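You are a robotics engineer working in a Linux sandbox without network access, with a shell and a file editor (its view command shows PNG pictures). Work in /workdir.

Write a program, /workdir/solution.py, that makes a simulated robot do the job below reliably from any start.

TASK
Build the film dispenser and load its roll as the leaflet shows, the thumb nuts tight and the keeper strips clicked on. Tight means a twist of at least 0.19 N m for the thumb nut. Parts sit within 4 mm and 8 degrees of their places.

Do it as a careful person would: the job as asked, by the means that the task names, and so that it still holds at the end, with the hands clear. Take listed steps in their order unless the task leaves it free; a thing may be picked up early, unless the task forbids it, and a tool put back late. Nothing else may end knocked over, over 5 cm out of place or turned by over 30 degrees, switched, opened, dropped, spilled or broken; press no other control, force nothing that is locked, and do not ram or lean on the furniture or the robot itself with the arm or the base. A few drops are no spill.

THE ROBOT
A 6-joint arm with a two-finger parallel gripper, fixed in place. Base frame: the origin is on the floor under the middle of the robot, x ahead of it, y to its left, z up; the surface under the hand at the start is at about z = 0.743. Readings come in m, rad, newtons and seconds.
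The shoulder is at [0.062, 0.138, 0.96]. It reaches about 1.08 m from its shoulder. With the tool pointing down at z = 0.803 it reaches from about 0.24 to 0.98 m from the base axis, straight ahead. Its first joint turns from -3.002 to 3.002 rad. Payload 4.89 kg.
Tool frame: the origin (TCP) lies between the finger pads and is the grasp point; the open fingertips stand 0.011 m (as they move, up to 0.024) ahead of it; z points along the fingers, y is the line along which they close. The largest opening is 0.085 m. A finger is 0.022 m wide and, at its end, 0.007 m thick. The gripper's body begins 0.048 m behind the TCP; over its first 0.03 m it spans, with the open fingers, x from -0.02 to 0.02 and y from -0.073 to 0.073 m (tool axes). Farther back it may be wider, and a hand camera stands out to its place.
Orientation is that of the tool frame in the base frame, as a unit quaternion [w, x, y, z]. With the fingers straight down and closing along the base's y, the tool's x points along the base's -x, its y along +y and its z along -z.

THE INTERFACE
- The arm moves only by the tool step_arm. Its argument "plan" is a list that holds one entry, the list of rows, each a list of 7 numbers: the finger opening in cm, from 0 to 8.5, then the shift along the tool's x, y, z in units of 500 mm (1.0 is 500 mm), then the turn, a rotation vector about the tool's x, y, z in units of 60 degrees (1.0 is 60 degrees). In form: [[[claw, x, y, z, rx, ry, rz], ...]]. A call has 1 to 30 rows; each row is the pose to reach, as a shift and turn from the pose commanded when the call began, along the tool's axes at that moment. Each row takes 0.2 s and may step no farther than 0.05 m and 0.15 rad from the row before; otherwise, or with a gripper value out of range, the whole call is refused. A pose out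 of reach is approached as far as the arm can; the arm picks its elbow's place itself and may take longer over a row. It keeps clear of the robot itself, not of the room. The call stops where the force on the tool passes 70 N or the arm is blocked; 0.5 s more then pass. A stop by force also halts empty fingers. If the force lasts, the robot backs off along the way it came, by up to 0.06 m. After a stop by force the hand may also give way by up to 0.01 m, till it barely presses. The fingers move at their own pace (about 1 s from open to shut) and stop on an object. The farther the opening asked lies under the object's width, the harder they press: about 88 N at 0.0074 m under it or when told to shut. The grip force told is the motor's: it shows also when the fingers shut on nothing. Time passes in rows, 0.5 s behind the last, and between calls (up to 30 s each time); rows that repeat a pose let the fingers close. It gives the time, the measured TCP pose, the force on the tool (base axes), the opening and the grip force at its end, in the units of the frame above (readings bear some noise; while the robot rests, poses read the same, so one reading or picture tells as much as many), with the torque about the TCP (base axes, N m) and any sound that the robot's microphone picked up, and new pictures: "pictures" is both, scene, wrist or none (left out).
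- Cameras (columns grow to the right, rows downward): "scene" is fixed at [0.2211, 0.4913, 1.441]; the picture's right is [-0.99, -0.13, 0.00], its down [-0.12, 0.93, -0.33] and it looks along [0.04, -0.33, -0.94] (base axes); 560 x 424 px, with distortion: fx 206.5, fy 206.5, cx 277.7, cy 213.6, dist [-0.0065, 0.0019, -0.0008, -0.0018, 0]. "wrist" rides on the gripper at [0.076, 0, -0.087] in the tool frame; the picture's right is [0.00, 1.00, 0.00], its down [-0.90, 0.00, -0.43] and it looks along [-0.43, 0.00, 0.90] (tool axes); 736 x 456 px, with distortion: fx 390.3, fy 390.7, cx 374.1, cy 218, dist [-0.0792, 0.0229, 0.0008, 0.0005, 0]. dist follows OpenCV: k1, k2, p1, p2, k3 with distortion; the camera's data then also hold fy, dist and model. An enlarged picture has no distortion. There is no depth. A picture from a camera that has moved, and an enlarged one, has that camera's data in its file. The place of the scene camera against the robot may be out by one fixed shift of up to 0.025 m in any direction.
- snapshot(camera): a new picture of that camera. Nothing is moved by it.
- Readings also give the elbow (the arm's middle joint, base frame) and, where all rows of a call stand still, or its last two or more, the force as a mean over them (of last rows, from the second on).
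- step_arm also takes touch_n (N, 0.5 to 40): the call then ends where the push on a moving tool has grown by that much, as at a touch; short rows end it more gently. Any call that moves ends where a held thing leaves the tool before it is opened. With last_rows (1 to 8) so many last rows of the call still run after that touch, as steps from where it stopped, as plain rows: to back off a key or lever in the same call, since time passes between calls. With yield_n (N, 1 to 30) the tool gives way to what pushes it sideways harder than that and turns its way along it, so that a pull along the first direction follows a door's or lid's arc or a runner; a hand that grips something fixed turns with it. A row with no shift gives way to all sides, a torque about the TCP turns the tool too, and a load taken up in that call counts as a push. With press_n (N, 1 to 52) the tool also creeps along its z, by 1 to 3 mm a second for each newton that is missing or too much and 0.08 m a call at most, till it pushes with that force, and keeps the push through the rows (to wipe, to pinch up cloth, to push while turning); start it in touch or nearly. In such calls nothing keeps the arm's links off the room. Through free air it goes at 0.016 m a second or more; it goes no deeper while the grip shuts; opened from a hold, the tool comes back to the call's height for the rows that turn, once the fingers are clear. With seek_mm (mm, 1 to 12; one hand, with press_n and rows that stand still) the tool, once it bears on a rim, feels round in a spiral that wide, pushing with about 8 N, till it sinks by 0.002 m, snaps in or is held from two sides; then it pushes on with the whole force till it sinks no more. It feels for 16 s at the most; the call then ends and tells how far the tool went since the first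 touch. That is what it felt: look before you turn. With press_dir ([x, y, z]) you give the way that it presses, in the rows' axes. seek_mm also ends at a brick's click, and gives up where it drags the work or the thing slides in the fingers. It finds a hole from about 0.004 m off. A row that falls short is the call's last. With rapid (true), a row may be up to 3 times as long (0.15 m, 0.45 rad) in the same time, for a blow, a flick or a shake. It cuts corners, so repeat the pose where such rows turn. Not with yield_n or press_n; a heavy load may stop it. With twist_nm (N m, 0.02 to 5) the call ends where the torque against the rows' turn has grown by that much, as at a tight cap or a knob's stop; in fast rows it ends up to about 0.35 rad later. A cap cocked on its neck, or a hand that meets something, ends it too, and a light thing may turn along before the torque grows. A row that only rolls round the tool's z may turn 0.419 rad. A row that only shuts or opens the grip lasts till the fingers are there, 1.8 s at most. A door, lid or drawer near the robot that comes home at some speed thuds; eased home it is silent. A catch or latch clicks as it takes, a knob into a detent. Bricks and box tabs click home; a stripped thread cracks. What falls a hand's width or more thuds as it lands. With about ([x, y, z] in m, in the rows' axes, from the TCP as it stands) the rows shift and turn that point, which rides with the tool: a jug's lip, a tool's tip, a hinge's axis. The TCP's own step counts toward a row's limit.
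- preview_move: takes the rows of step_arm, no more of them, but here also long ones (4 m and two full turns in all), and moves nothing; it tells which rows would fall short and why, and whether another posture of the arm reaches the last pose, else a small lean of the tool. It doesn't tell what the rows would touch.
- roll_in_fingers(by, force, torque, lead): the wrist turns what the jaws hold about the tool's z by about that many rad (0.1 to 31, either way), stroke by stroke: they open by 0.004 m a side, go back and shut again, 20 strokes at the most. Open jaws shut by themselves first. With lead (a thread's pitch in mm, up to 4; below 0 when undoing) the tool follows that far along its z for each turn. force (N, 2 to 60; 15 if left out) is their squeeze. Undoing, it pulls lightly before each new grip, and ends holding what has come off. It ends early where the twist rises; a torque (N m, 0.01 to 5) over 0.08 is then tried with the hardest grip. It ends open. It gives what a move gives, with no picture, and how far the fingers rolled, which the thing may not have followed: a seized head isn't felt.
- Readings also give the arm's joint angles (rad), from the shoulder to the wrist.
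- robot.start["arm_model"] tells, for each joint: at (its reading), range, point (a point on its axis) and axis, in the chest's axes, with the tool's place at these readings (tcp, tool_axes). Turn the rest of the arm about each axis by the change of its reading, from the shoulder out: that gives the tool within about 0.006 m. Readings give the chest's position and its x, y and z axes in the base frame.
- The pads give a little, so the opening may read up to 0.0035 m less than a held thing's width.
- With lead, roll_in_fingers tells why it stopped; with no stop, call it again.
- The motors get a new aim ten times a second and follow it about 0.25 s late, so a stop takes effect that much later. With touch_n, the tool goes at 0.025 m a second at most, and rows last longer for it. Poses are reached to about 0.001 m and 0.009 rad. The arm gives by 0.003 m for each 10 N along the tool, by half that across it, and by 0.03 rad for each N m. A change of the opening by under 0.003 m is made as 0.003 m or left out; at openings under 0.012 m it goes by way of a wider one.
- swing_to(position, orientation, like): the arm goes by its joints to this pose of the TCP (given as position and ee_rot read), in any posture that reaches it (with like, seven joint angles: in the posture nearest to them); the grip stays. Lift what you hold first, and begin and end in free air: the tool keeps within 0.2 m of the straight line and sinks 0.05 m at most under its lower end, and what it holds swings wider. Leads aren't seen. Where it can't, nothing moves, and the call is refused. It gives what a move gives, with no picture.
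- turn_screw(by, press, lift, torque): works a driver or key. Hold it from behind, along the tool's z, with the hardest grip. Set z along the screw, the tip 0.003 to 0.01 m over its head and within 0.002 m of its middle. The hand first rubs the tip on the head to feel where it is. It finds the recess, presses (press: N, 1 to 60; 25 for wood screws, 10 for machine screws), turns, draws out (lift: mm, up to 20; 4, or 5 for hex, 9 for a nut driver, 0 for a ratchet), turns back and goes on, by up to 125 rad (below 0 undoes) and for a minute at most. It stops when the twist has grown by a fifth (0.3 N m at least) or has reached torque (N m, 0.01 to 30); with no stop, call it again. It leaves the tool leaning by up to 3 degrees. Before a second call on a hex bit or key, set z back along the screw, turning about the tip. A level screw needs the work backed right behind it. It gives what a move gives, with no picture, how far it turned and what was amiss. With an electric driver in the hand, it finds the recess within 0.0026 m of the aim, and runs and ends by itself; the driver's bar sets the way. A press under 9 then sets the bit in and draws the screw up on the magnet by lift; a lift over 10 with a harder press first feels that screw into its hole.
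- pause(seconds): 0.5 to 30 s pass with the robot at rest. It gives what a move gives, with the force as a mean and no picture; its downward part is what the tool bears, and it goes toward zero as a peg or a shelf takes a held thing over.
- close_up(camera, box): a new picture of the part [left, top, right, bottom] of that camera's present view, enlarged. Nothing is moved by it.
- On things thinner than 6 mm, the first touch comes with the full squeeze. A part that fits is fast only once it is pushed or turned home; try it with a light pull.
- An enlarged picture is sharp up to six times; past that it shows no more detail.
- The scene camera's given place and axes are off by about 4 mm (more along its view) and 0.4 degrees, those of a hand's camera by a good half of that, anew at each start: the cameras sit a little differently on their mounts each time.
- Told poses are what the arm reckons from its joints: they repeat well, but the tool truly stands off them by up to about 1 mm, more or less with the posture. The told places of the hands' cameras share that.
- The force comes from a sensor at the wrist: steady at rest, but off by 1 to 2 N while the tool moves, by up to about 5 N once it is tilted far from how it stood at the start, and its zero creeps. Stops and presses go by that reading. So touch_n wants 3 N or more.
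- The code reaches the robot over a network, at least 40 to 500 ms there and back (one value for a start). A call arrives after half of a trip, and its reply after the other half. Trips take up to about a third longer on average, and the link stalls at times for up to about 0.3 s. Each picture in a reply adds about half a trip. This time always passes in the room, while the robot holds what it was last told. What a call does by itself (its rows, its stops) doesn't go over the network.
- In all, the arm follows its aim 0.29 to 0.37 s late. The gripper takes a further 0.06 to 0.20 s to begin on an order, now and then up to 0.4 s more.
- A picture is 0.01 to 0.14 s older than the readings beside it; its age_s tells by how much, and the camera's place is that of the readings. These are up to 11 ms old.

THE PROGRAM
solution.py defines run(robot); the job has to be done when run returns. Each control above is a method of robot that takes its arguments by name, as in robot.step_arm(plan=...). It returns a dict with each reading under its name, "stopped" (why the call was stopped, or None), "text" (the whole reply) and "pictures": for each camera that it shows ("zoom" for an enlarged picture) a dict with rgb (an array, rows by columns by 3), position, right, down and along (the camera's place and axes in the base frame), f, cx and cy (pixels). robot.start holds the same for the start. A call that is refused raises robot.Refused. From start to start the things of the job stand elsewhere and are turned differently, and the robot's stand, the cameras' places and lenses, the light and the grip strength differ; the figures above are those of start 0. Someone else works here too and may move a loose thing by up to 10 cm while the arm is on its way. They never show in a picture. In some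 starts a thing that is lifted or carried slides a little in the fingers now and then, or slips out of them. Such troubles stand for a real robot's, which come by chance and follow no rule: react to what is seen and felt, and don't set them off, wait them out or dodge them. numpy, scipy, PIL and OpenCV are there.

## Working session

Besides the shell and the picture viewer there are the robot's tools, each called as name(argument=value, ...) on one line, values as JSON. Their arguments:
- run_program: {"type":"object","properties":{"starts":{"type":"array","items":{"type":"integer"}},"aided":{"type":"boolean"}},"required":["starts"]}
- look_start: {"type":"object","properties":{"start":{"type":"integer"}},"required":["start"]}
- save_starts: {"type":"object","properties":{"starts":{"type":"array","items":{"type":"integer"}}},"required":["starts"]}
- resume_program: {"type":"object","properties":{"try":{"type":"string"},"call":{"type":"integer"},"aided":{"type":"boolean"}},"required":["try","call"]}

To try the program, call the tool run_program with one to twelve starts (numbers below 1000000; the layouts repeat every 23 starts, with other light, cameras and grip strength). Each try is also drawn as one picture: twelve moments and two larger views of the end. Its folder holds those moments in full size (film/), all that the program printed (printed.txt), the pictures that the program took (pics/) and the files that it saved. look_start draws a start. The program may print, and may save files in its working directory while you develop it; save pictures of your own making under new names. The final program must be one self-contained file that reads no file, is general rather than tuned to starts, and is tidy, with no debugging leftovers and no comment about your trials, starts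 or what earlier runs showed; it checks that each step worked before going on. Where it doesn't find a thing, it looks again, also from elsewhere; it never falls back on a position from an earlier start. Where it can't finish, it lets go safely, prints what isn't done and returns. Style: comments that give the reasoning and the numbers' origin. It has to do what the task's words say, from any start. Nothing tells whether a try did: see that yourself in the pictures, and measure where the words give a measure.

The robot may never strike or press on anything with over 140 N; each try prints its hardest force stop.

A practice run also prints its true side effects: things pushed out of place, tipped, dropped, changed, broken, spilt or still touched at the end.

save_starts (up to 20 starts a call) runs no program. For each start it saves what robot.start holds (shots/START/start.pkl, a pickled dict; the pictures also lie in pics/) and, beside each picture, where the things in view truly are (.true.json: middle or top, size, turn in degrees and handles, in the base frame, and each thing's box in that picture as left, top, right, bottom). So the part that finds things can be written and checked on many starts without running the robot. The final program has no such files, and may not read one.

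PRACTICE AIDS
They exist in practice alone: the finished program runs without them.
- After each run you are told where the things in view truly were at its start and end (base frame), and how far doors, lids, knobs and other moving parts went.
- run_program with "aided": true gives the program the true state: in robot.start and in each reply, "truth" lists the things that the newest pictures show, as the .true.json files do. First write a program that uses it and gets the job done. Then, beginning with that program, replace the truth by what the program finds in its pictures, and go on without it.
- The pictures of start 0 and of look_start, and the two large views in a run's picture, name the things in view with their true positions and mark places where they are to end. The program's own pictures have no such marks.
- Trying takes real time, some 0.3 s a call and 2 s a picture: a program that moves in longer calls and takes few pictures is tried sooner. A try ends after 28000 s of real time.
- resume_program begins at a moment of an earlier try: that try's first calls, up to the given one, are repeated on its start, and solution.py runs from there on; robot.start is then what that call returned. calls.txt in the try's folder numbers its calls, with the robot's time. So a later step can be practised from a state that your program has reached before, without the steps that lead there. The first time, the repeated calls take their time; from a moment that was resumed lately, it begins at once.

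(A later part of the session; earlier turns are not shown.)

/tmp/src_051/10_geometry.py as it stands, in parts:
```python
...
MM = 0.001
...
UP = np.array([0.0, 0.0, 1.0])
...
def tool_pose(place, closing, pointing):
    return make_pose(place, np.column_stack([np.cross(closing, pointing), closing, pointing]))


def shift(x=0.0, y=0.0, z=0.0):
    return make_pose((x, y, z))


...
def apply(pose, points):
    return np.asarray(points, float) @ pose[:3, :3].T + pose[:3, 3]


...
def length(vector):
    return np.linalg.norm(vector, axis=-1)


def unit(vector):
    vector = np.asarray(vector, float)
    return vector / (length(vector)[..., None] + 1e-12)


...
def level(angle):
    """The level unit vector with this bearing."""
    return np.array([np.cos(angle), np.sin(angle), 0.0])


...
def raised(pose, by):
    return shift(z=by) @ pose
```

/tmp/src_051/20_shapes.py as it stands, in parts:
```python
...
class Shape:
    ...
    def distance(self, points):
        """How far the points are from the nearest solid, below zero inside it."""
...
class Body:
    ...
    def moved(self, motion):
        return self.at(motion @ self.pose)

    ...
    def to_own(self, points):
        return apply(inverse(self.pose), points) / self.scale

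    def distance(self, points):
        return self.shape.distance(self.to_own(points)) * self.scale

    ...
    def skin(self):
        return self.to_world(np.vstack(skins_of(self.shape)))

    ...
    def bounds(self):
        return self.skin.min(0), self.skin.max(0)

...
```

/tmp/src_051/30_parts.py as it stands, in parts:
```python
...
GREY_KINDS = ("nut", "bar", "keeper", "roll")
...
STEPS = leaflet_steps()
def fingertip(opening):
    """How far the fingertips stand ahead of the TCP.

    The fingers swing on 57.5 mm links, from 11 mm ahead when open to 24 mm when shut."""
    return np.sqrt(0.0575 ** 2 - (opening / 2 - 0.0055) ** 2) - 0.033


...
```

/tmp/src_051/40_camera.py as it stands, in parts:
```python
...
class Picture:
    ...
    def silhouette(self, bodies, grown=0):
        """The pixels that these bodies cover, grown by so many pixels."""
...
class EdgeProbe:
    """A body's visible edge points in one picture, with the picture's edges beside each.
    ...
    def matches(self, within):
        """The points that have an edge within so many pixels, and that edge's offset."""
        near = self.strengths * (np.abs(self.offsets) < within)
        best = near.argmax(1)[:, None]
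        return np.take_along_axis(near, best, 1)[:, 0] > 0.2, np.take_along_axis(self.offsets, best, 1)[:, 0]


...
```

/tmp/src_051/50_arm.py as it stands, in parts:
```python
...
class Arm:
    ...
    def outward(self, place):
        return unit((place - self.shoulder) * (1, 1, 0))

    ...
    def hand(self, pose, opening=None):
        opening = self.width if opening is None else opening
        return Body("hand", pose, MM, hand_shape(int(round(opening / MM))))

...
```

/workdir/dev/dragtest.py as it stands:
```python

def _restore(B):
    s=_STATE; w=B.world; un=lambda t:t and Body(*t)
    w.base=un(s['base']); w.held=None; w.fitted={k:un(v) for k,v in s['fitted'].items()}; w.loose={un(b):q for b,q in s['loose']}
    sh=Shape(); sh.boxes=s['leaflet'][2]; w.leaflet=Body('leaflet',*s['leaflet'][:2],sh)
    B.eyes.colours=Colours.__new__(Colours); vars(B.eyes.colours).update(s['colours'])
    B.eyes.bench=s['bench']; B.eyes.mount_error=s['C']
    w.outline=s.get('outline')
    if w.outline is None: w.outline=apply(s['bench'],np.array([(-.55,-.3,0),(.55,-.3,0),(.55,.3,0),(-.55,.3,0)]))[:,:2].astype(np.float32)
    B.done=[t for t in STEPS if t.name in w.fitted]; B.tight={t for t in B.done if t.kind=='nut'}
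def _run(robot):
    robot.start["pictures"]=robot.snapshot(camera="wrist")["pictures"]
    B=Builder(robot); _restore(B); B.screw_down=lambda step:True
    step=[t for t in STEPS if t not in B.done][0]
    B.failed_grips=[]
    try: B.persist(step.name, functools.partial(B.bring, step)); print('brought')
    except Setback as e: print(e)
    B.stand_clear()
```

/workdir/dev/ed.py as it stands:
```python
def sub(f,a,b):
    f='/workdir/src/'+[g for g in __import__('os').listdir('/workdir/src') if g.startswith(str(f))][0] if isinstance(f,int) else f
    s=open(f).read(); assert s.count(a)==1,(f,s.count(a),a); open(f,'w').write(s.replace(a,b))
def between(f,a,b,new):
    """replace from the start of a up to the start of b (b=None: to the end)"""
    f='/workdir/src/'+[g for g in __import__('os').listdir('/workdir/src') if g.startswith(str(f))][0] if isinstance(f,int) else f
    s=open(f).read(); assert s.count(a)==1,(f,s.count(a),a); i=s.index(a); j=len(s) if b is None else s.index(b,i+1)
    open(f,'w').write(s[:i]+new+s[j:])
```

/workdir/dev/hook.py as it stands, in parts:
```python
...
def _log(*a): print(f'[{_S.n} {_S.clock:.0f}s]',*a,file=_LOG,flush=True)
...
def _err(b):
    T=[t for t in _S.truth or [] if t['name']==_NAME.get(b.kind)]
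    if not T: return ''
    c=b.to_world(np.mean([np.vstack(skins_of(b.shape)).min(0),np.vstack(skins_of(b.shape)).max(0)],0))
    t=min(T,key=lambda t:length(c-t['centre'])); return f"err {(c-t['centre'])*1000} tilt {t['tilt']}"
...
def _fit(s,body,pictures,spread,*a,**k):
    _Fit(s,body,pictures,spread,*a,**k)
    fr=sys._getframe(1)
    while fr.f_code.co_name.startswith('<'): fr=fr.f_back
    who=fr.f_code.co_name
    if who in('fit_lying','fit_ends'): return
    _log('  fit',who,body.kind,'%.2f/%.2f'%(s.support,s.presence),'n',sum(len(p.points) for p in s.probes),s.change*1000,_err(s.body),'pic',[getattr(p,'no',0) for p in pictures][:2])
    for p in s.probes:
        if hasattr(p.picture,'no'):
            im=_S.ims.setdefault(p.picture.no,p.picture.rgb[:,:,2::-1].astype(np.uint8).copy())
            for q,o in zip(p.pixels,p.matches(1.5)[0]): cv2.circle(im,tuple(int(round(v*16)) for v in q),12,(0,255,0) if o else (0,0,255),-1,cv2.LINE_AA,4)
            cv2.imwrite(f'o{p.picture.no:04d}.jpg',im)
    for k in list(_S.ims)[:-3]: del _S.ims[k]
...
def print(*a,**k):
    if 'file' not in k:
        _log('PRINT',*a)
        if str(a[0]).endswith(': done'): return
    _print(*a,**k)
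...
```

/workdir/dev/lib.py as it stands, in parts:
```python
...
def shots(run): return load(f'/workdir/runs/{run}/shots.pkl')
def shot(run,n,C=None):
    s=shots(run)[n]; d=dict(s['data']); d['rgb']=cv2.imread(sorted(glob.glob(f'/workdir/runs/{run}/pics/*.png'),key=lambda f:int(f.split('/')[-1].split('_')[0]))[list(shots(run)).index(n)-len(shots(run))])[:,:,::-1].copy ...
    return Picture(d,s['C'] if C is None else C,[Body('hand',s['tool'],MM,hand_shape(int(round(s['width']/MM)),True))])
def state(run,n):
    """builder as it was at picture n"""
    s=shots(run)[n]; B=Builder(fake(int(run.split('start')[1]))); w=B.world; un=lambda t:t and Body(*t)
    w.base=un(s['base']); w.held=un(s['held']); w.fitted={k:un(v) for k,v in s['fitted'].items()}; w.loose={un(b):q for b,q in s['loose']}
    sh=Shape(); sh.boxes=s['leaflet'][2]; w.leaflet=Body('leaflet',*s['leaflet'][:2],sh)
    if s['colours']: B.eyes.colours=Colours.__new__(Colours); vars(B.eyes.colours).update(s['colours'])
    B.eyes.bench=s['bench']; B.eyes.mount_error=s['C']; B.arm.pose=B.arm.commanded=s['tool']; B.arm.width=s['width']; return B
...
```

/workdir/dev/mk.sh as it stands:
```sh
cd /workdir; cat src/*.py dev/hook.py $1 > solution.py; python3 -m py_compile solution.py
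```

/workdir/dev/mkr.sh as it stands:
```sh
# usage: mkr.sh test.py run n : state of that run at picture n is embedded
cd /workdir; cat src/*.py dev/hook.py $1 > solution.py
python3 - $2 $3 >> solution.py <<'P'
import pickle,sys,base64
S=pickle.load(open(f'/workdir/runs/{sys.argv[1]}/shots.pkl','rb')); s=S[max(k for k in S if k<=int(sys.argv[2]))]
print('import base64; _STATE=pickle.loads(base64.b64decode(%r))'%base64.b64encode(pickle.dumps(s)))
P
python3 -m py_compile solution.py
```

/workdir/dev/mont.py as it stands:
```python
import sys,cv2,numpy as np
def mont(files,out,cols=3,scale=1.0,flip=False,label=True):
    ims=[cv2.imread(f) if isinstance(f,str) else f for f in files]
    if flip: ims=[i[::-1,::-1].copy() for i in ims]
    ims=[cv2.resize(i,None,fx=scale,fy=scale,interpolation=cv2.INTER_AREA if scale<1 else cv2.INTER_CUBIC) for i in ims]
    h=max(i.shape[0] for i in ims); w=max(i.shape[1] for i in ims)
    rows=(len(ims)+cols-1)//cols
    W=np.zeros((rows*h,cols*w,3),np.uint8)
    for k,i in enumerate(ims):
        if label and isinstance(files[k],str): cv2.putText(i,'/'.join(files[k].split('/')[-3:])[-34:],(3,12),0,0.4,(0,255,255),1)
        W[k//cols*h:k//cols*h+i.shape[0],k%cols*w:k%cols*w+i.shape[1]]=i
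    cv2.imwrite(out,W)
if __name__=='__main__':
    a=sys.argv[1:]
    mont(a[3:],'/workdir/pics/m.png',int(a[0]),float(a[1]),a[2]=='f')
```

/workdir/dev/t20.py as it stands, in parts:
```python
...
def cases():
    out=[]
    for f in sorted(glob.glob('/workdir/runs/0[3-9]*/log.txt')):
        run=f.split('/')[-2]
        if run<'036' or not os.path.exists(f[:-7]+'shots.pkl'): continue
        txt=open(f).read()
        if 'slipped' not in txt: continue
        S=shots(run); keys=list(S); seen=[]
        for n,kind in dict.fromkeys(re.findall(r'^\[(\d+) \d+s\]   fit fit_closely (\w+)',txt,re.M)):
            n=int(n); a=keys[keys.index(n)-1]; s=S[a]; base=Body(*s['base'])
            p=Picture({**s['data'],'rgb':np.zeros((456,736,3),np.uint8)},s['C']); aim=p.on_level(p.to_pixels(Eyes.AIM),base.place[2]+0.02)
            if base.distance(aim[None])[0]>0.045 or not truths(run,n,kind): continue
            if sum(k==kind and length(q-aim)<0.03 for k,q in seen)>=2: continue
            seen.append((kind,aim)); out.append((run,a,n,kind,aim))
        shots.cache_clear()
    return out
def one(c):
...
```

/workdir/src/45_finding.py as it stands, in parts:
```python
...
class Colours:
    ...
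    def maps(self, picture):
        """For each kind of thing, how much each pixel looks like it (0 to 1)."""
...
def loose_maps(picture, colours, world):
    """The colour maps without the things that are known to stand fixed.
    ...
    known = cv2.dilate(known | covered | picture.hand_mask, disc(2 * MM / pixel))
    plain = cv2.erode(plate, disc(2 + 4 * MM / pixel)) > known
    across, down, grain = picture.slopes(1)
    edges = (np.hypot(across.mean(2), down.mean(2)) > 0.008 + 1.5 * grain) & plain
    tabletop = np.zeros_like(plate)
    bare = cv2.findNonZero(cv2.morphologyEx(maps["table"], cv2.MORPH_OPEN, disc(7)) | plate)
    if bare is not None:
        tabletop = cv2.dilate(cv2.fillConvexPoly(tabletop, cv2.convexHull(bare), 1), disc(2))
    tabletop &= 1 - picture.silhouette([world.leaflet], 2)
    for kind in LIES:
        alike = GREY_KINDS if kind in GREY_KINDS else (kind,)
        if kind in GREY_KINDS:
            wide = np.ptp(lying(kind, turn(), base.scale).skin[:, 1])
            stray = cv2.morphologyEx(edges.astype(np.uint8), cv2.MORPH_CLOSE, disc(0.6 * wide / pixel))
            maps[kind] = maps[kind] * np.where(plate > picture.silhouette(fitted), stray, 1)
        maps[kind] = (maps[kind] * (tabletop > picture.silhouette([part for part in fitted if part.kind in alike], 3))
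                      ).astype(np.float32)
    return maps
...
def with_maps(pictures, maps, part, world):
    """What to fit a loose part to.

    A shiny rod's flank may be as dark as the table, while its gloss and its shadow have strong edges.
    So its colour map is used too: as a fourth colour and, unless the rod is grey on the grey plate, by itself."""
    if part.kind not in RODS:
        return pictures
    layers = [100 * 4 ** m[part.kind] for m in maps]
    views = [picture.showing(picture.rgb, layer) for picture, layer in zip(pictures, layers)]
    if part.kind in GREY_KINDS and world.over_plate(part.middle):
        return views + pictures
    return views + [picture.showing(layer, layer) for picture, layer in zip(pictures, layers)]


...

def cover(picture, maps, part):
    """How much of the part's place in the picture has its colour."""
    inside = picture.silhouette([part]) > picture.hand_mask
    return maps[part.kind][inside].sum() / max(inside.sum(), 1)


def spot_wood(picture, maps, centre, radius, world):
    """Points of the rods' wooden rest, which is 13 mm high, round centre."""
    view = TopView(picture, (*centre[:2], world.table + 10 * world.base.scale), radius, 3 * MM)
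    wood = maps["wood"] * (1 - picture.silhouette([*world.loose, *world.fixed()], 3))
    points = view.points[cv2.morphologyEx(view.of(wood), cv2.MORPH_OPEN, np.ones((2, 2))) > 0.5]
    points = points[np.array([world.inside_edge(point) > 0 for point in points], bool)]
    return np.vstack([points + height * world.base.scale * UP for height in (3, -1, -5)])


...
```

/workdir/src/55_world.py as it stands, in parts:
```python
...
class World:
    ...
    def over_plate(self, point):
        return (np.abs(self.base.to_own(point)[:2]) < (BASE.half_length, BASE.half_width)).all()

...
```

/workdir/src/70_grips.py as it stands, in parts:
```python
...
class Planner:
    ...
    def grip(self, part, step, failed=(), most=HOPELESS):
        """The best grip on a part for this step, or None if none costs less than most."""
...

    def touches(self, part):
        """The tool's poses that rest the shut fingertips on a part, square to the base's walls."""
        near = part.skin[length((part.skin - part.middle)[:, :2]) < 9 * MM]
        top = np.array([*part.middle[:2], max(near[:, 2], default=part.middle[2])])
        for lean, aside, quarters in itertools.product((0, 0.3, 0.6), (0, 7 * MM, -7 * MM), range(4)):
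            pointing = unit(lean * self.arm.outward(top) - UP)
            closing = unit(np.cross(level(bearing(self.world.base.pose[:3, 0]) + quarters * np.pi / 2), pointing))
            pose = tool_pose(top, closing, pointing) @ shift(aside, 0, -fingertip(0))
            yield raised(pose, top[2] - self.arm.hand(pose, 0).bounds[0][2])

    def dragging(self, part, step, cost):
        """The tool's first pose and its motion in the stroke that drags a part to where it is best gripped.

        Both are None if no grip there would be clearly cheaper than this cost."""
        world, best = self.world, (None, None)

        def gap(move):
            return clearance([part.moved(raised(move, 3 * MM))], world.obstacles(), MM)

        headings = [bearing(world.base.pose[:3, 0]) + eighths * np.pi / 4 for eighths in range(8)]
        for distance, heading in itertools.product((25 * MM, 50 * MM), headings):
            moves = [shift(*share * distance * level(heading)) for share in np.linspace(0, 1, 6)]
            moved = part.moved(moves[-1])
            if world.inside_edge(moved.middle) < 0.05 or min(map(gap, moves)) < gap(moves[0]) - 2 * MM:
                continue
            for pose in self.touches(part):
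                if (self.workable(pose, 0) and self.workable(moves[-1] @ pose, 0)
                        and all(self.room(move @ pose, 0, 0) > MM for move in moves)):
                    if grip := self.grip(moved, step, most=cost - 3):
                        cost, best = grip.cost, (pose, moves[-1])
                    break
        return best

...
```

```bash
cd /workdir; grep -v "locate_\|pocket_down" runs/052_start362/log.txt | cut -c1-150 | head -70
```

```text
[1 0s]  grip keeper [587.5 457.5 758. ] r 0.70 cost 13.9 fits 1 lean 0 roll -0.4 open+18 t 7.8
[6 1251s]   fit fit_closely keeper 0.87/0.88 n 207 [-8.3  0.4  6.4 -5.  -0.8  0.1] err [ 3.1  3.2 -0.5] tilt 90 pic [4, 6]
[6 1251s]   fit fit_closely keeper 0.28/0.41 n 321 [-0.3  2.2  1.2  0.   0.   0. ] err [18.4  1.2 37.1] tilt 90 pic [4, 6]
[6 1251s]   fit fit_closely keeper 0.40/0.43 n 295 [  2.7   2.3   3.2 129.1   3.    1.4] err [20.8  3.2 49. ] tilt 90 pic [4, 6]
[6 1251s]   fit fit_closely keeper 0.40/0.42 n 331 [   2.8   -3.4   -4.5 -161.7    4.5   -1.9] err [24.3  0.6 40.4] tilt 90 pic [4, 6]
[6 1251s]   fit fit_closely keeper 0.45/0.56 n 331 [   2.8    5.3   -5.4 -191.5    4.9    0.6] err [16.9  6.4 38.4] tilt 90 pic [4, 6]
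[12 1264s]  grip keeper [579.7 448.1 763.6] r 0.69 cost 12.3 fits 0 lean 0 roll -0.4 open+18 t 5.9
[15 1276s]   fit last_look keeper 0.94/0.94 n 169 [-0.   0.1  0.   0.   0.  -0.4] err [ 0.6  0.1 -1.4] tilt 90 pic [15]
[17 1279s]    step_arm {'touch_n': 6} [540.3 398.9 822.3] F [-0.7  0.3  1.1] Mz 0.03 w 0.0316 0.0 ['stopped in row 1: the force on the tool changed by
[18 1280s] PRINT left keeper: the fingers met something
[18 1280s]  grip keeper [579.7 448.1 763.6] r 0.69 cost 12.8 fits 0 lean 0 roll 2.7 open+18 t 6.2
[23 1292s]   fit fit_closely keeper 0.95/0.97 n 230 [ -0.6   0.2   0.9 -21.   -3.4   0.8] err [ 0.1 -0.2 -0.5] tilt 90 pic [21, 23]
[23 1292s]   fit fit_closely keeper 0.37/0.43 n 289 [1.8 2.3 1.3 0.  0.  0. ] err [19.6  3.  37.2] tilt 90 pic [21, 23]
[23 1292s]   fit fit_closely keeper 0.42/0.47 n 343 [ 1.7  1.9  3.6 98.3  0.1  1.5] err [20.3  2.2 49.4] tilt 90 pic [21, 23]
[23 1292s]   fit fit_closely keeper 0.43/0.46 n 331 [   2.    -3.3   -4.2 -164.7    4.3   -1.7] err [23.7  0.  40.8] tilt 90 pic [21, 23]
[23 1292s]   fit fit_closely keeper 0.43/0.52 n 331 [   2.2    5.3   -5.  -187.3    7.4    0.8] err [16.5  6.  38.7] tilt 90 pic [21, 23]
[29 1306s]  grip keeper [579.4 447.7 763.7] r 0.69 cost 12.4 fits 0 lean 0 roll 2.7 open+18 t 5.8
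[29 1306s]  grip keeper [595.  467.2 763.7] r 0.71 None t 4.2
[33 1330s]   fit last_look keeper 0.87/0.88 n 110 [-0.6  0.   0.   0.   0.  -1.1] err [ 0.  -0.7 -1.3] tilt 90 pic [33]
[38 1337s]    step_arm {'touch_n': 6} [539.9 398.3 822.2] F [1.4 2.4 2.7] Mz 0.07 w 0.0313 0.0 ['stopped in row 1: the force on the tool changed by as
[39 1338s] PRINT left keeper: the fingers met something
[39 1338s]  grip keeper [579.4 447.7 763.7] r 0.69 cost 13.5 fits 0 lean 0 roll -0.4 open+18 t 6.3
[45 1354s]   fit fit_closely keeper 0.91/0.94 n 205 [  0.    0.1   0.4 -29.8  -3.8   0.2] err [ 0.3 -0.2 -0.8] tilt 90 pic [43, 45]
[45 1354s]   fit fit_closely keeper 0.36/0.42 n 286 [1.8 2.3 1.3 0.  0.  0. ] err [19.6  3.  37.2] tilt 90 pic [43, 45]
[45 1354s]   fit fit_closely keeper 0.40/0.42 n 293 [  1.7   2.1   3.7 103.2   0.3   1.8] err [20.2  2.3 49.5] tilt 90 pic [43, 45]
[45 1354s]   fit fit_closely keeper 0.39/0.42 n 293 [   1.7    3.2    2.8 -182.5    1.1    1.4] err [20.1  2.4 49.5] tilt 90 pic [43, 45]
[45 1354s]   fit fit_closely keeper 0.43/0.52 n 331 [   2.1    5.4   -5.1 -187.1    7.9   -0.7] err [16.4  6.  38.7] tilt 90 pic [43, 45]
[51 1368s]  grip keeper [579.5 447.7 763.4] r 0.69 cost 13.6 fits 0 lean 0 roll -0.4 open+18 t 6.3
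[51 1368s]  grip keeper [595.1 467.3 763.4] r 0.71 None t 5.1
[54 1388s]   fit last_look keeper 0.97/0.98 n 171 [ 0.2  0.1  0.   0.   0.  -0. ] err [ 0.6 -0.1 -1.6] tilt 90 pic [54]
[57 1392s]    step_arm {'touch_n': 6} [540.  398.7 822.5] F [-0.7 -2.2  3.6] Mz -0.04 w 0.0313 0.4 ['stopped in row 1: the force on the tool changed b
[58 1393s] PRINT left keeper: the fingers met something
[58 1393s]  grip keeper [579.5 447.7 763.4] r 0.69 cost 14.1 fits 0 lean 0 roll 2.7 open+18 t 6.3
[63 1406s]   fit fit_closely keeper 0.93/0.96 n 247 [ -0.1   0.4   1.3 -14.5  -3.7   1. ] err [ 0.2 -0.1 -0.3] tilt 90 pic [61, 63]
[63 1406s]   fit fit_closely keeper 0.36/0.49 n 327 [1.9 2.2 1.4 0.  0.  0. ] err [19.7  3.  37.2] tilt 90 pic [61, 63]
[63 1406s]   fit fit_closely keeper 0.42/0.48 n 346 [ 1.7  1.9  3.6 98.4  0.7  0.5] err [20.3  2.2 49.4] tilt 90 pic [61, 63]
[63 1406s]   fit fit_closely keeper 0.43/0.46 n 331 [   2.2   -3.2   -4.1 -165.6    1.1   -1.1] err [23.8  0.2 40.9] tilt 90 pic [61, 63]
[63 1406s]   fit fit_closely keeper 0.38/0.40 n 348 [   1.9   -1.2    6.8 -264.2   10.1    3.8] err [18.1  4.3 51.7] tilt 90 pic [61, 63]
[69 1419s]  grip keeper [579.2 447.9 764.7] r 0.69 cost 14.0 fits 0 lean 1 roll 2.7 open+18 t 5.6
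[69 1419s]  grip keeper [594.7 467.4 764.7] r 0.71 None t 4.7
[73 1443s]   fit last_look keeper 0.85/0.85 n 110 [ 0.2 -0.4  0.   0.   0.  -0.9] err [ 0.6 -0.2 -0.3] tilt 90 pic [73]
[76 1448s]    step_arm {'touch_n': 6} [539.5 398.9 822.1] F [-0.3  0.   1.7] Mz 0.02 w 0.0307 0.0 ['stopped in row 1: the force on the tool changed by
[77 1449s] PRINT left keeper: the fingers met something
[77 1449s]  grip keeper [579.2 447.9 764.7] r 0.69 cost 14.7 fits 0 lean 1 roll -0.4 open+11 t 5.9
[83 1465s]   fit fit_closely keeper 0.95/0.96 n 202 [  0.4  -0.2  -1.2 -20.7  -1.9  -0.3] err [ 0.6  0.1 -1.5] tilt 90 pic [81, 83]
[83 1465s]   fit fit_closely keeper 0.32/0.45 n 324 [2.2 2.2 0.7 0.  0.  0. ] err [19.9  3.2 36.6] tilt 90 pic [81, 83]
[83 1465s]   fit fit_closely keeper 0.42/0.44 n 291 [ 1.9  2.1  2.8 99.4 -0.8  1.8] err [20.3  2.5 48.7] tilt 90 pic [81, 83]
[83 1465s]   fit fit_closely keeper 0.41/0.46 n 290 [   2.     3.     2.1 -183.7   -1.     1.3] err [20.3  2.6 48.7] tilt 90 pic [81, 83]
[83 1465s]   fit fit_closely keeper 0.41/0.47 n 328 [   2.4    5.7   -5.5 -182.5    4.4    1.6] err [16.5  6.3 38.2] tilt 90 pic [81, 83]
[89 1478s]  grip keeper [579.6 448.1 763.5] r 0.69 cost 14.4 fits 0 lean 2 roll -0.4 open+11 t 6.1
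[89 1478s]  grip keeper [595.1 467.6 763.5] r 0.71 None t 5.2
[92 1498s]   fit last_look keeper 0.96/0.96 n 188 [ 0.  -0.2  0.   0.   0.   0. ] err [ 0.8 -0.  -1.5] tilt 90 pic [92]
[94 1501s]    step_arm {'touch_n': 6} [578.4 449.4 822.2] F [-1.1 -0.5  2.4] Mz 0.0 w 0.0244 0.2 ['stopped in row 1: the force on the tool changed by 
[95 1502s] PRINT left keeper: the fingers met something
[95 1502s]  grip keeper [579.6 448.1 763.5] r 0.69 cost 15.0 fits 0 lean 2 roll 2.8 open+11 t 6.1
[100 1515s]   fit fit_closely keeper 0.92/0.95 n 246 [-0.4  0.2  1.1 17.5  2.7  0.5] err [ 0.1 -0.1 -0.4] tilt 90 pic [98, 100]
[100 1515s]   fit fit_closely keeper 0.37/0.43 n 290 [1.9 2.2 1.4 0.  0.  0. ] err [19.7  3.  37.3] tilt 90 pic [98, 100]
[100 1515s]   fit fit_closely keeper 0.41/0.45 n 294 [  1.8   2.4   3.7 116.4  -1.6   1.6] err [20.1  2.6 49.5] tilt 90 pic [98, 100]
[100 1515s]   fit fit_closely keeper 0.42/0.46 n 331 [   2.4   -3.3   -4.3 -168.5    4.3   -2.3] err [23.9  0.3 40.7] tilt 90 pic [98, 100]
[100 1515s]   fit fit_closely keeper 0.38/0.40 n 351 [   2.    -1.1    6.9 -263.3    1.4   -0.4] err [18.1  4.4 51.8] tilt 90 pic [98, 100]
[106 1528s]  grip keeper [579.5 447.7 763.8] r 0.69 cost 14.6 fits 0 lean 0 roll -0.4 open+18 t 6.2
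[106 1528s]  grip keeper [595.1 467.2 763.8] r 0.71 None t 5.6
[109 1548s]   fit last_look keeper 0.97/0.97 n 127 [ 0.9  0.5  0.   0.   0.  -0.1] err [ 0.7  0.7 -1.2] tilt 90 pic [109]
[113 1554s]    step_arm {'touch_n': 6} [609.6 487.8 822.3] F [ 0.6 -0.8  1.5] Mz 0.0 w 0.0316 0.5 ['stopped in row 1: the force on the tool changed by
[114 1556s] PRINT left keeper: the fingers met something
[114 1556s]  grip keeper [579.5 447.7 763.8] r 0.69 cost 15.1 fits 0 lean 0 roll 2.8 open+18 t 6.2
[119 1568s]   fit fit_closely keeper 0.92/0.94 n 209 [ -0.1   0.2   0.3 -32.8  -4.2   0.5] err [ 0.2 -0.2 -0.9] tilt 90 pic [117, 119]
[119 1568s]   fit fit_closely keeper 0.34/0.47 n 327 [2.  2.2 1.  0.  0.  0. ] err [19.8  3.1 36.9] tilt 90 pic [117, 119]
[119 1568s]   fit fit_closely keeper 0.42/0.46 n 346 [ 1.7  2.   3.  97.4  2.9  0.8] err [20.3  2.4 48.8] tilt 90 pic [117, 119]
[119 1568s]   fit fit_closely keeper 0.42/0.45 n 331 [   2.1   -3.4   -4.8 -164.9    6.1   -3.3] err [23.7  0.1 40.2] tilt 90 pic [117, 119]
```

```bash
cd /workdir; python3 - <<'E'
exec(open('dev/ed.py').read())
between(70,'    def touches','    def dragging','''    def touches(self, part, heading):
        """The tool's poses that rest the shut fingertips on a part's middle, or near its end in that heading."""
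        ahead = max(0.0, ((part.skin - part.middle) @ level(heading)).max() - 12 * MM)
        for lean, share, aside, quarters in itertools.product((0, 0.3, 0.6), (0, 1), (0, 7 * MM, -7 * MM), range(4)):
            spot = part.middle + share * ahead * level(heading)
            tops = part.skin[length((part.skin - spot)[:, :2]) < 6 * MM, 2]
            pointing = unit(lean * self.arm.outward(spot) - UP)
            closing = unit(np.cross(level(heading + quarters * np.pi / 2), pointing))
            if len(tops):
                pose = tool_pose(spot, closing, pointing) @ shift(aside, 0, -fingertip(0))
                yield raised(pose, tops.max() - self.arm.hand(pose, 0).bounds[0][2])

''')
sub(70,'self.touches(part)','self.touches(part, heading)')
E
sed -i "s/    if who in('fit_lying','fit_ends'): return/    if who in('fit_lying','fit_ends','fit_closely'): return/" dev/hook.py
cat >> dev/hook.py <<'E'
_fc=fit_closely
def fit_closely(guess,pictures,*a):
    f=_fc(guess,pictures,*a); _log('  fit fit_closely',guess.kind,'%.2f/%.2f'%(f.support,f.presence),'n',f.count,_err(f.body),'pic',[p.no for p in pictures])
    for p in pictures:
        im=p.rgb[:,:,2::-1].astype(np.uint8).copy(); pr=EdgeProbe(f.body,f.body.pose,p,[],1,6)
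        for q,o in zip(pr.pixels,pr.matches(1.5)[0]): cv2.circle(im,tuple(int(round(v*16)) for v in q),12,(0,255,0) if o else (0,0,255),-1,cv2.LINE_AA,4)
        cv2.imwrite(f'o{p.no:04d}.jpg',im)
    return f
E
cat > /tmp/a.py <<'E'
exec(open('/workdir/dev/lib.py').read())
for run,n,kind in (('051_start362',602,'keeper'),('036_start243',678,'keeper'),('047_start324',292,'nut'),('051_start360',587,'bar')):
    n=min(k for k in shots(run) if k>=n); B=state(run,n); w=B.world
    w.outline=apply(B.eyes.bench,np.array([(-.6,-.35,0),(.6,-.35,0),(.6,.35,0),(-.6,.35,0)]))[:,:2].astype(np.float32)
    part=max((b for b in w.loose if b.kind==kind),key=w.loose.get); step=[s for s in STEPS if s.name not in w.fitted][0]
    g=B.planner.grip(part,step); del w.loose[part]; t=time.time(); s,m=B.planner.dragging(part,step,g.cost)
    print(run,n,np.round(w.base.to_own(part.middle)),'cost %.1f'%g.cost,'t %.0f'%(time.time()-t),s is not None and (np.round(w.base.to_own(s[:3,3])),np.round(w.base.to_own(part.moved(m).middle)),B.planner.grip(part.moved(m),step).cost))
E
python3 /tmp/a.py
```

```text
051_start362 602 [-100.   25.   21.] cost 12.2 t 8 (array([-107.,  -29.,   50.]), array([-100.,    2.,   21.]), np.float64(5.189384376974973))
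036_start243 678 [-104.   28.   20.] cost 11.8 t 5 (array([-105.,  -25.,   50.]), array([-104.,    3.,   20.]), np.float64(5.1543081377628965))
047_start324 292 [-29. -54.  22.] cost 13.0 t 1 (array([-29., -54.,  58.]), array([-29., -29.,  22.]), np.float64(7.360730491449979))
051_start360 588 [212.  50.   6.] cost 0.1 t 3 False
```

```bash
cd /workdir; sed -i 's/^    B.failed_grips=\[\]/    B.failed_grips=[]; B.ATTEMPTS=4/' dev/dragtest.py; sh dev/mkr.sh dev/dragtest.py 051_start362 591
```

```text
(no output)
```

resume_program(try="051_start362", call=587, aided=true)

```text
start 362: the program ran to its end; ended at 1462 s after 102 calls; force stops 0; side effects: none; picture: runs/053_start362/film.png
truly, at the start (base frame, m): dispenser base middle [0.648, 0.358, 0.757], turned -38.0 degrees; side cheek middle [0.519, 0.567, 0.765], turned -31.0 degrees; side cheek middle [0.417, 0.665, 0.765], turned 48.0 degrees; cradle roller middle [0.885, 0.151, 0.763], turned -39.0 degrees; guide bar middle [0.763, 0.06, 0.748], turned -58.0 degrees; cradle roller middle [0.92, 0.194, 0.763], turned -39.0 degrees; guide bar middle [0.853, 0.11, 0.757], turned -39.0 degrees; narrow film roll middle [0.991, 0.373, 0.764], turned 141.0 degrees; dish post middle [0.296, 0.542, 0.761], turned -59.0 degrees; cup dish middle [0.384, 0.444, 0.753], turned -41.0 degrees; thumb nut middle [0.66, 0.552, 0.75], turned -150.0 degrees; thumb nut middle [0.353, 0.586, 0.75], turned 47.0 degrees; thumb nut middle [0.259, 0.675, 0.75], turned 57.0 degrees; thumb nut middle [0.541, 0.693, 0.75], turned -100.0 degrees; keeper strip middle [0.47, 0.315, 0.748], turned 50.0 degrees; keeper strip middle [0.462, 0.268, 0.748], turned 47.0 degrees
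truly, at the end (base frame, m): dispenser base middle [0.647, 0.358, 0.757], turned -38.0 degrees; side cheek middle [0.576, 0.466, 0.776], turned 142.0 degrees; side cheek middle [0.768, 0.313, 0.776], turned -39.0 degrees; cradle roller middle [0.686, 0.406, 0.779], turned -38.0 degrees; guide bar middle [0.639, 0.347, 0.785], turned 142.0 degrees; cradle roller middle [0.66, 0.373, 0.779], turned -38.0 degrees; guide bar middle [0.706, 0.432, 0.785], turned -38.0 degrees; narrow film roll middle [0.991, 0.373, 0.764], turned 141.0 degrees; dish post middle [0.296, 0.542, 0.761], turned -59.0 degrees; cup dish middle [0.384, 0.444, 0.753], turned -41.0 degrees; thumb nut middle [0.542, 0.448, 0.767], turned -114.0 degrees; thumb nut middle [0.759, 0.276, 0.767], turned 58.0 degrees; thumb nut middle [0.586, 0.502, 0.767], turned 48.0 degrees; thumb nut middle [0.802, 0.331, 0.767], turned 131.0 degrees; keeper strip middle [0.599, 0.448, 0.801], turned 141.0 degrees; keeper strip middle [0.442, 0.534, 0.748], turned -150.0 degrees
left keeper: the fingers met something
brought
calls 102 clock 1461.9 wall 187 cpu 49
```

```bash
cd /workdir; grep -v "locate_\|pocket_down\|None t" runs/053_start362/log.txt | cut -c1-130 | head -40
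```

```text
[1 0s]  grip keeper [587.5 457.5 758. ] r 0.70 cost 13.9 fits 1 lean 0 roll -0.4 open+18 t 7.1
[6 1250s]   fit fit_closely keeper 0.90/0.94 n 206 err [ 0.6 -0.1 -1.2] tilt 90 pic [4, 6]
[12 1264s]  grip keeper [579.6 447.9 763.8] r 0.69 cost 12.1 fits 0 lean 0 roll -0.4 open+18 t 5.2
[15 1274s]   fit last_look keeper 0.95/0.96 n 169 [-0.2  0.2  0.   0.   0.  -0.8] err [ 0.4 -0.1 -1.2] tilt 90 pic [15]
[19 1280s]    step_arm {'touch_n': 6} [540.  398.3 822.2] F [ 2.1 -0.9  1.1] Mz 0.01 w 0.0316 1.0 ['stopped in row 1: the force on
[20 1281s] PRINT left keeper: the fingers met something
[20 1281s]  grip keeper [579.6 447.9 763.8] r 0.69 cost 12.7 fits 0 lean 0 roll 2.7 open+18 t 6.0
[25 1294s]   fit fit_closely keeper 0.87/0.92 n 215 err [ 0.4 -0.3 -1. ] tilt 90 pic [23, 25]
[31 1307s]  grip keeper [579.4 447.7 764. ] r 0.69 cost 12.3 fits 0 lean 0 roll 2.7 open+18 t 5.3
[31 1307s]  grip keeper [563.8 428.1 764. ] r 0.66 cost 5.2 fits 0 lean 0 roll -0.4 open+18 t 0.6
[35 1331s]    step_arm {'touch_n': 4.5} [537.1 406.2 795.6] F [-0.5 -0.4  1.8] Mz 0.0 w 0.0 63.6 ['stopped in row 9: the force on 
[35 1331s]  lower short 0.2
[36 1335s]    step_arm {'press_n': 8} [522.  388.  792.4] F [1.4 1.1 4.3] Mz 0.01 w 0.0 64.1 []
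[37 1336s]  grip keeper [563.8 428.1 764. ] r 0.66 cost 5.6 fits 0 lean 0 roll 2.7 open+18 t 1.0
[42 1344s]   fit fit_closely keeper 0.86/0.93 n 196 err [ 0.3 -0.  -1.4] tilt 90 pic [40, 42]
[48 1357s]  grip keeper [565.3 430.  763.6] r 0.66 cost 5.7 fits 0 lean 0 roll 2.7 open+18 t 1.1
[52 1372s]   fit last_look keeper 0.90/0.90 n 124 [-0.8  0.2  0.   0.   0.  -0.4] err [-0.3 -0.6 -1.4] tilt 90 pic [52]
[57 1380s]    step_arm {'touch_n': 6} [534.1 390.5 790.5] F [ 0.3  0.2 -1.2] Mz 0.03 w 0.0313 0.0 []
[66 1398s]    step_arm {'touch_n': 4.5} [477.7 497.2 767.7] F [ 1.5  0.8 -0.8] Mz 0.03 w 0.0133 54.7 ['stopped in row 12: the forc
[66 1398s]  lower short -1.1
[70 1404s]  grip keeper [437.  529.4 751.4] r 0.65 cost 5.7 fits 0 lean 42 roll -1.3 open+6 t 0.2
[70 1404s]  grip keeper [470.3 315.2 747.9] r 0.52 cost 0.5 fits 1 lean 0 roll 1.1 open+11 t 0.1
[75 1413s]   fit fit_closely keeper 0.99/0.99 n 260 err [ 0.   0.6 -0.6] tilt 0 pic [73, 75]
[81 1425s]  grip keeper [470.  315.6 747.4] r 0.52 cost 0.5 fits 1 lean 0 roll 1.1 open+11 t 0.1
[84 1431s]   fit last_look keeper 0.98/0.98 n 191 [-0.4  0.3  0.   0.   0.  -0.4] err [ 0.1  0.1 -0.6] tilt 0 pic [84]
[86 1435s]    step_arm {'touch_n': 6} [470.5 315.7 769. ] F [ 0.3  0.  -1.3] Mz 0.03 w 0.0255 0.0 []
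[98 1455s]    step_arm {'touch_n': 4.5} [598.8 447.7 822.2] F [-2.9 -1.6  0.7] Mz 0.03 w 0.0145 62.5 ['heard: snap', 'stopped in r
[98 1455s]  lower short -0.3
[99 1457s]    step_arm {'press_n': 12} [598.8 447.6 822.2] F [0.6 0.6 7.1] Mz 0.07 w 0.0145 62.5 []
[101 1460s] PRINT brought
```

```bash
cd /workdir; awk '/INJECT roll /{f=1} f' runs/036_start242/log.txt | grep -v "fit locate_base\|sees" | cut -c1-170 | head -14; tail -3 runs/036_start242/log.txt | cut -c1-200; ls runs/036_start242/film | tail -4
```

```text
[956 2096s] INJECT roll [ 51.  85. 108.]
[956 2096s] PRINT film roll: the roll slipped out of the fingers
[980 2145s]  grip roll [858.8 359.3 767.9] r 0.88 cost 1.6 fits 1 lean 28 roll 1.0 open+18 t 0.5
[986 2156s]   fit fit_closely roll 0.62/0.66 n 590 [-0.5 -0.4 -1.9  0.   9.1 -2.8] err [ 0.5 -0.9  2. ] tilt 21 pic [983, 983]
[986 2156s]   ends roll 0.50/0.58 302 0.0 err [ 0.5 -0.9  2. ] tilt 21
[986 2156s]   fit fit_closely roll 0.62/0.66 n 590 [ 0.  -0.  -0.   0.   0.1 -0.1] err [ 0.5 -0.9  2. ] tilt 21 pic [983, 983]
[986 2156s]   fit fit_closely roll 0.61/0.66 n 592 [-0.  -0.3  1.1  0.   0.   0.2] err [ 0.8 -0.7  1.2] tilt 21 pic [983, 983]
[986 2156s] PRINT film roll: the roll is not where it seemed to be
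[989 2163s]  grip roll [861.4 357.7 767.3] r 0.88 cost 1.6 fits 1 lean 28 roll 1.0 open+18 t 0.6
[995 2171s]   fit fit_closely roll 0.64/0.66 n 592 [-0.3 -0.5 -2.1  0.  10.5 -2.4] err [-0.1 -1.2  3.2] tilt 21 pic [992, 992]
[995 2171s]   ends roll 0.54/0.57 304 0.0 err [-0.1 -1.2  3.2] tilt 21
[995 2171s]   fit fit_closely roll 0.64/0.66 n 592 [-0.  -0.  -0.   0.   0.2 -0.1] err [-0.1 -1.2  3.2] tilt 21 pic [992, 992]
[995 2171s]   fit fit_closely roll 0.61/0.66 n 580 [-0.1 -0.6  1.7  0.   0.  -2.4] err [ 0.4 -0.8  1.8] tilt 21 pic [992, 992]
[995 2171s] PRINT film roll: the roll is not where it seemed to be
[1022 2217s] PRINT film roll: the roll is not where it seemed to be
[1022 2217s] PRINT film roll: giving up
[1022 2217s] PRINT Not done: film roll, post, dish
08_1155s.png
09_1503s.png
10_1855s.png
11_2222s.png
```

```bash
cd /workdir; cat > /tmp/a.py <<'E'
exec(open('/workdir/dev/lib.py').read())
run='036_start242'; B=state(run,983); w=B.world; ims=[]
for n in (983,986):
    p=shot(run,n); m=loose_maps(p,B.eyes.colours,w); g=[b for b in w.loose if b.kind=='roll'][0]; print(cover(p,m,g))
    ims.append(np.hstack([p.rgb[:,:,::-1],np.dstack([m['roll']*255,B.eyes.colours.maps(p)['roll']*255,p.silhouette([w.leaflet])*255]).astype(np.uint8)]))
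cv2.imwrite('/workdir/pics/m.png',np.vstack(ims))
E
python3 /tmp/a.py
```

```text
0.6752695843012866
0.3591333114139854
```

View /workdir/pics/m.png

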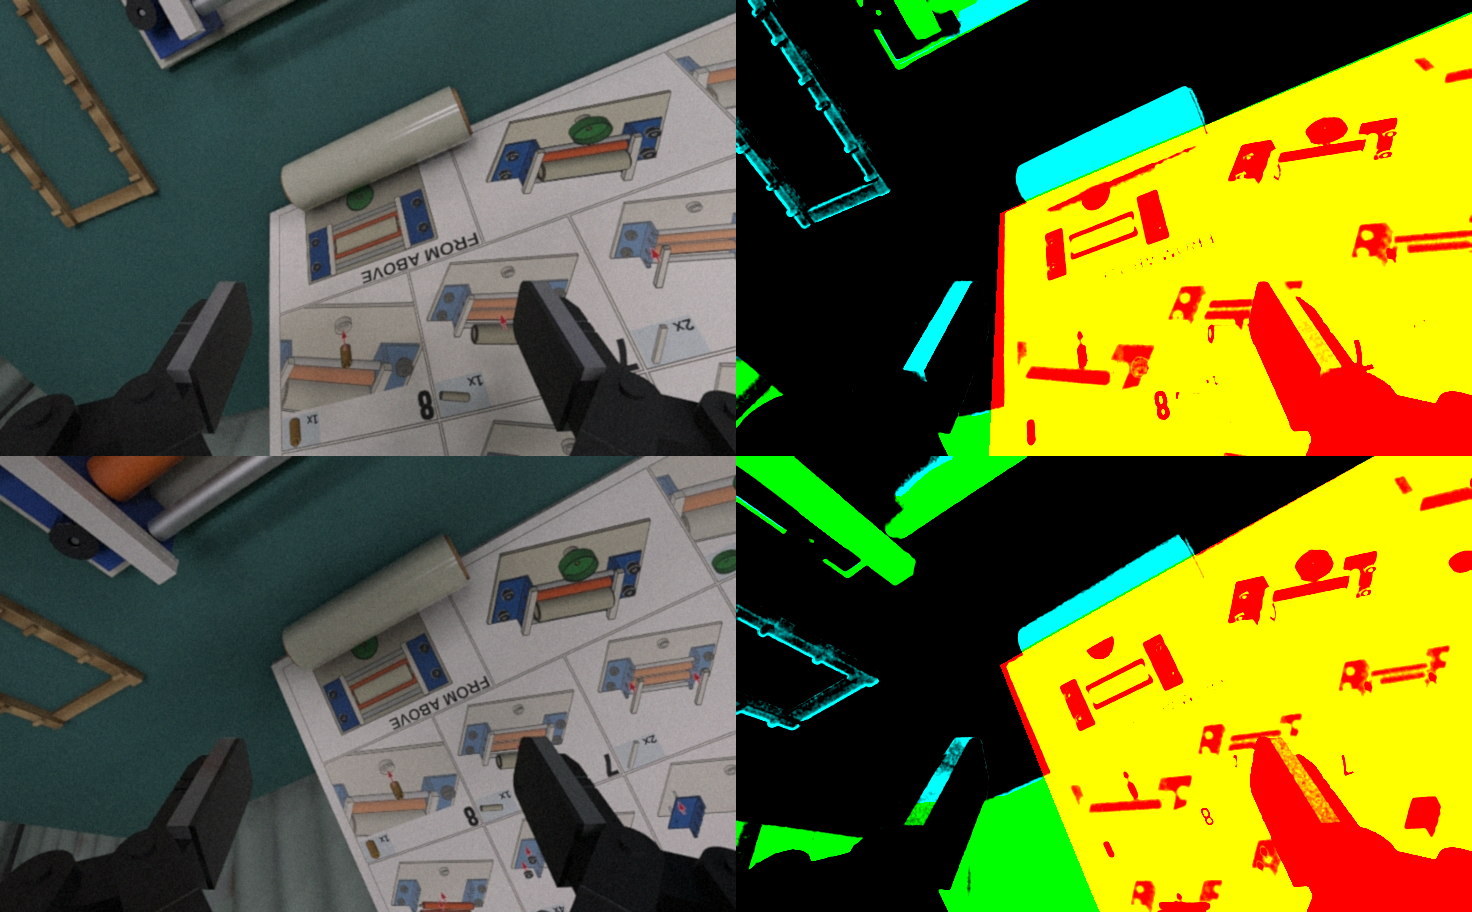

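```bash
cd /workdir; python3 - <<'E'
exec(open('dev/ed.py').read())
sub(45,'''    tabletop &= 1 - picture.silhouette([world.leaflet], 2)
''','''    maps["leaflet"] = picture.silhouette([world.leaflet], 2)
    tabletop &= 1 - maps["leaflet"]
''')
between(45,'def cover(','def spot_wood','''def cover(picture, maps, part):
    """How much of the part's place in the picture has its colour; up to half may be in front of the leaflet."""
    inside = picture.silhouette([part]) > picture.hand_mask
    return maps[part.kind][inside].sum() / max((inside > maps["leaflet"]).sum(), inside.sum() / 2, 1)


''')
sub(45,'''    if part.kind in GREY_KINDS and world.over_plate(part.middle):''','''    if part.kind in GREY_KINDS and (world.over_plate(part.middle) or world.leaflet.distance(part.skin).min() < 0.01):''')
sub(45,'unless the rod is grey on the grey plate, by itself','unless the rod is grey on grey, by itself')
E
export OMP_NUM_THREADS=1; sed -i 's/>0.045 or not/>0.15 or not/' dev/t20.py; cat > /tmp/a.py <<'E'
import sys; sys.argv=['x']
src=open('/workdir/dev/t20.py').read().split("if __name__")[0]; exec(src)
for a,n in ((983,986),(992,995)): print(one(('036_start242',a,n,'roll',np.array([.86,.358,.767]))))
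E
python3 /tmp/a.py; sed -i 's/>0.15 or not/>0.045 or not/' dev/t20.py; sh dev/mk.sh dev/drop.py
```

```text
036_start242 983 986 roll   ok   0.85/0.88 err [ 1. -1.  1.] at [ 14. 228.  21.] 
036_start242 992 995 roll   ok   0.85/0.89 err [ 1. -1.  1.] at [ 14. 227.  22.] 
```

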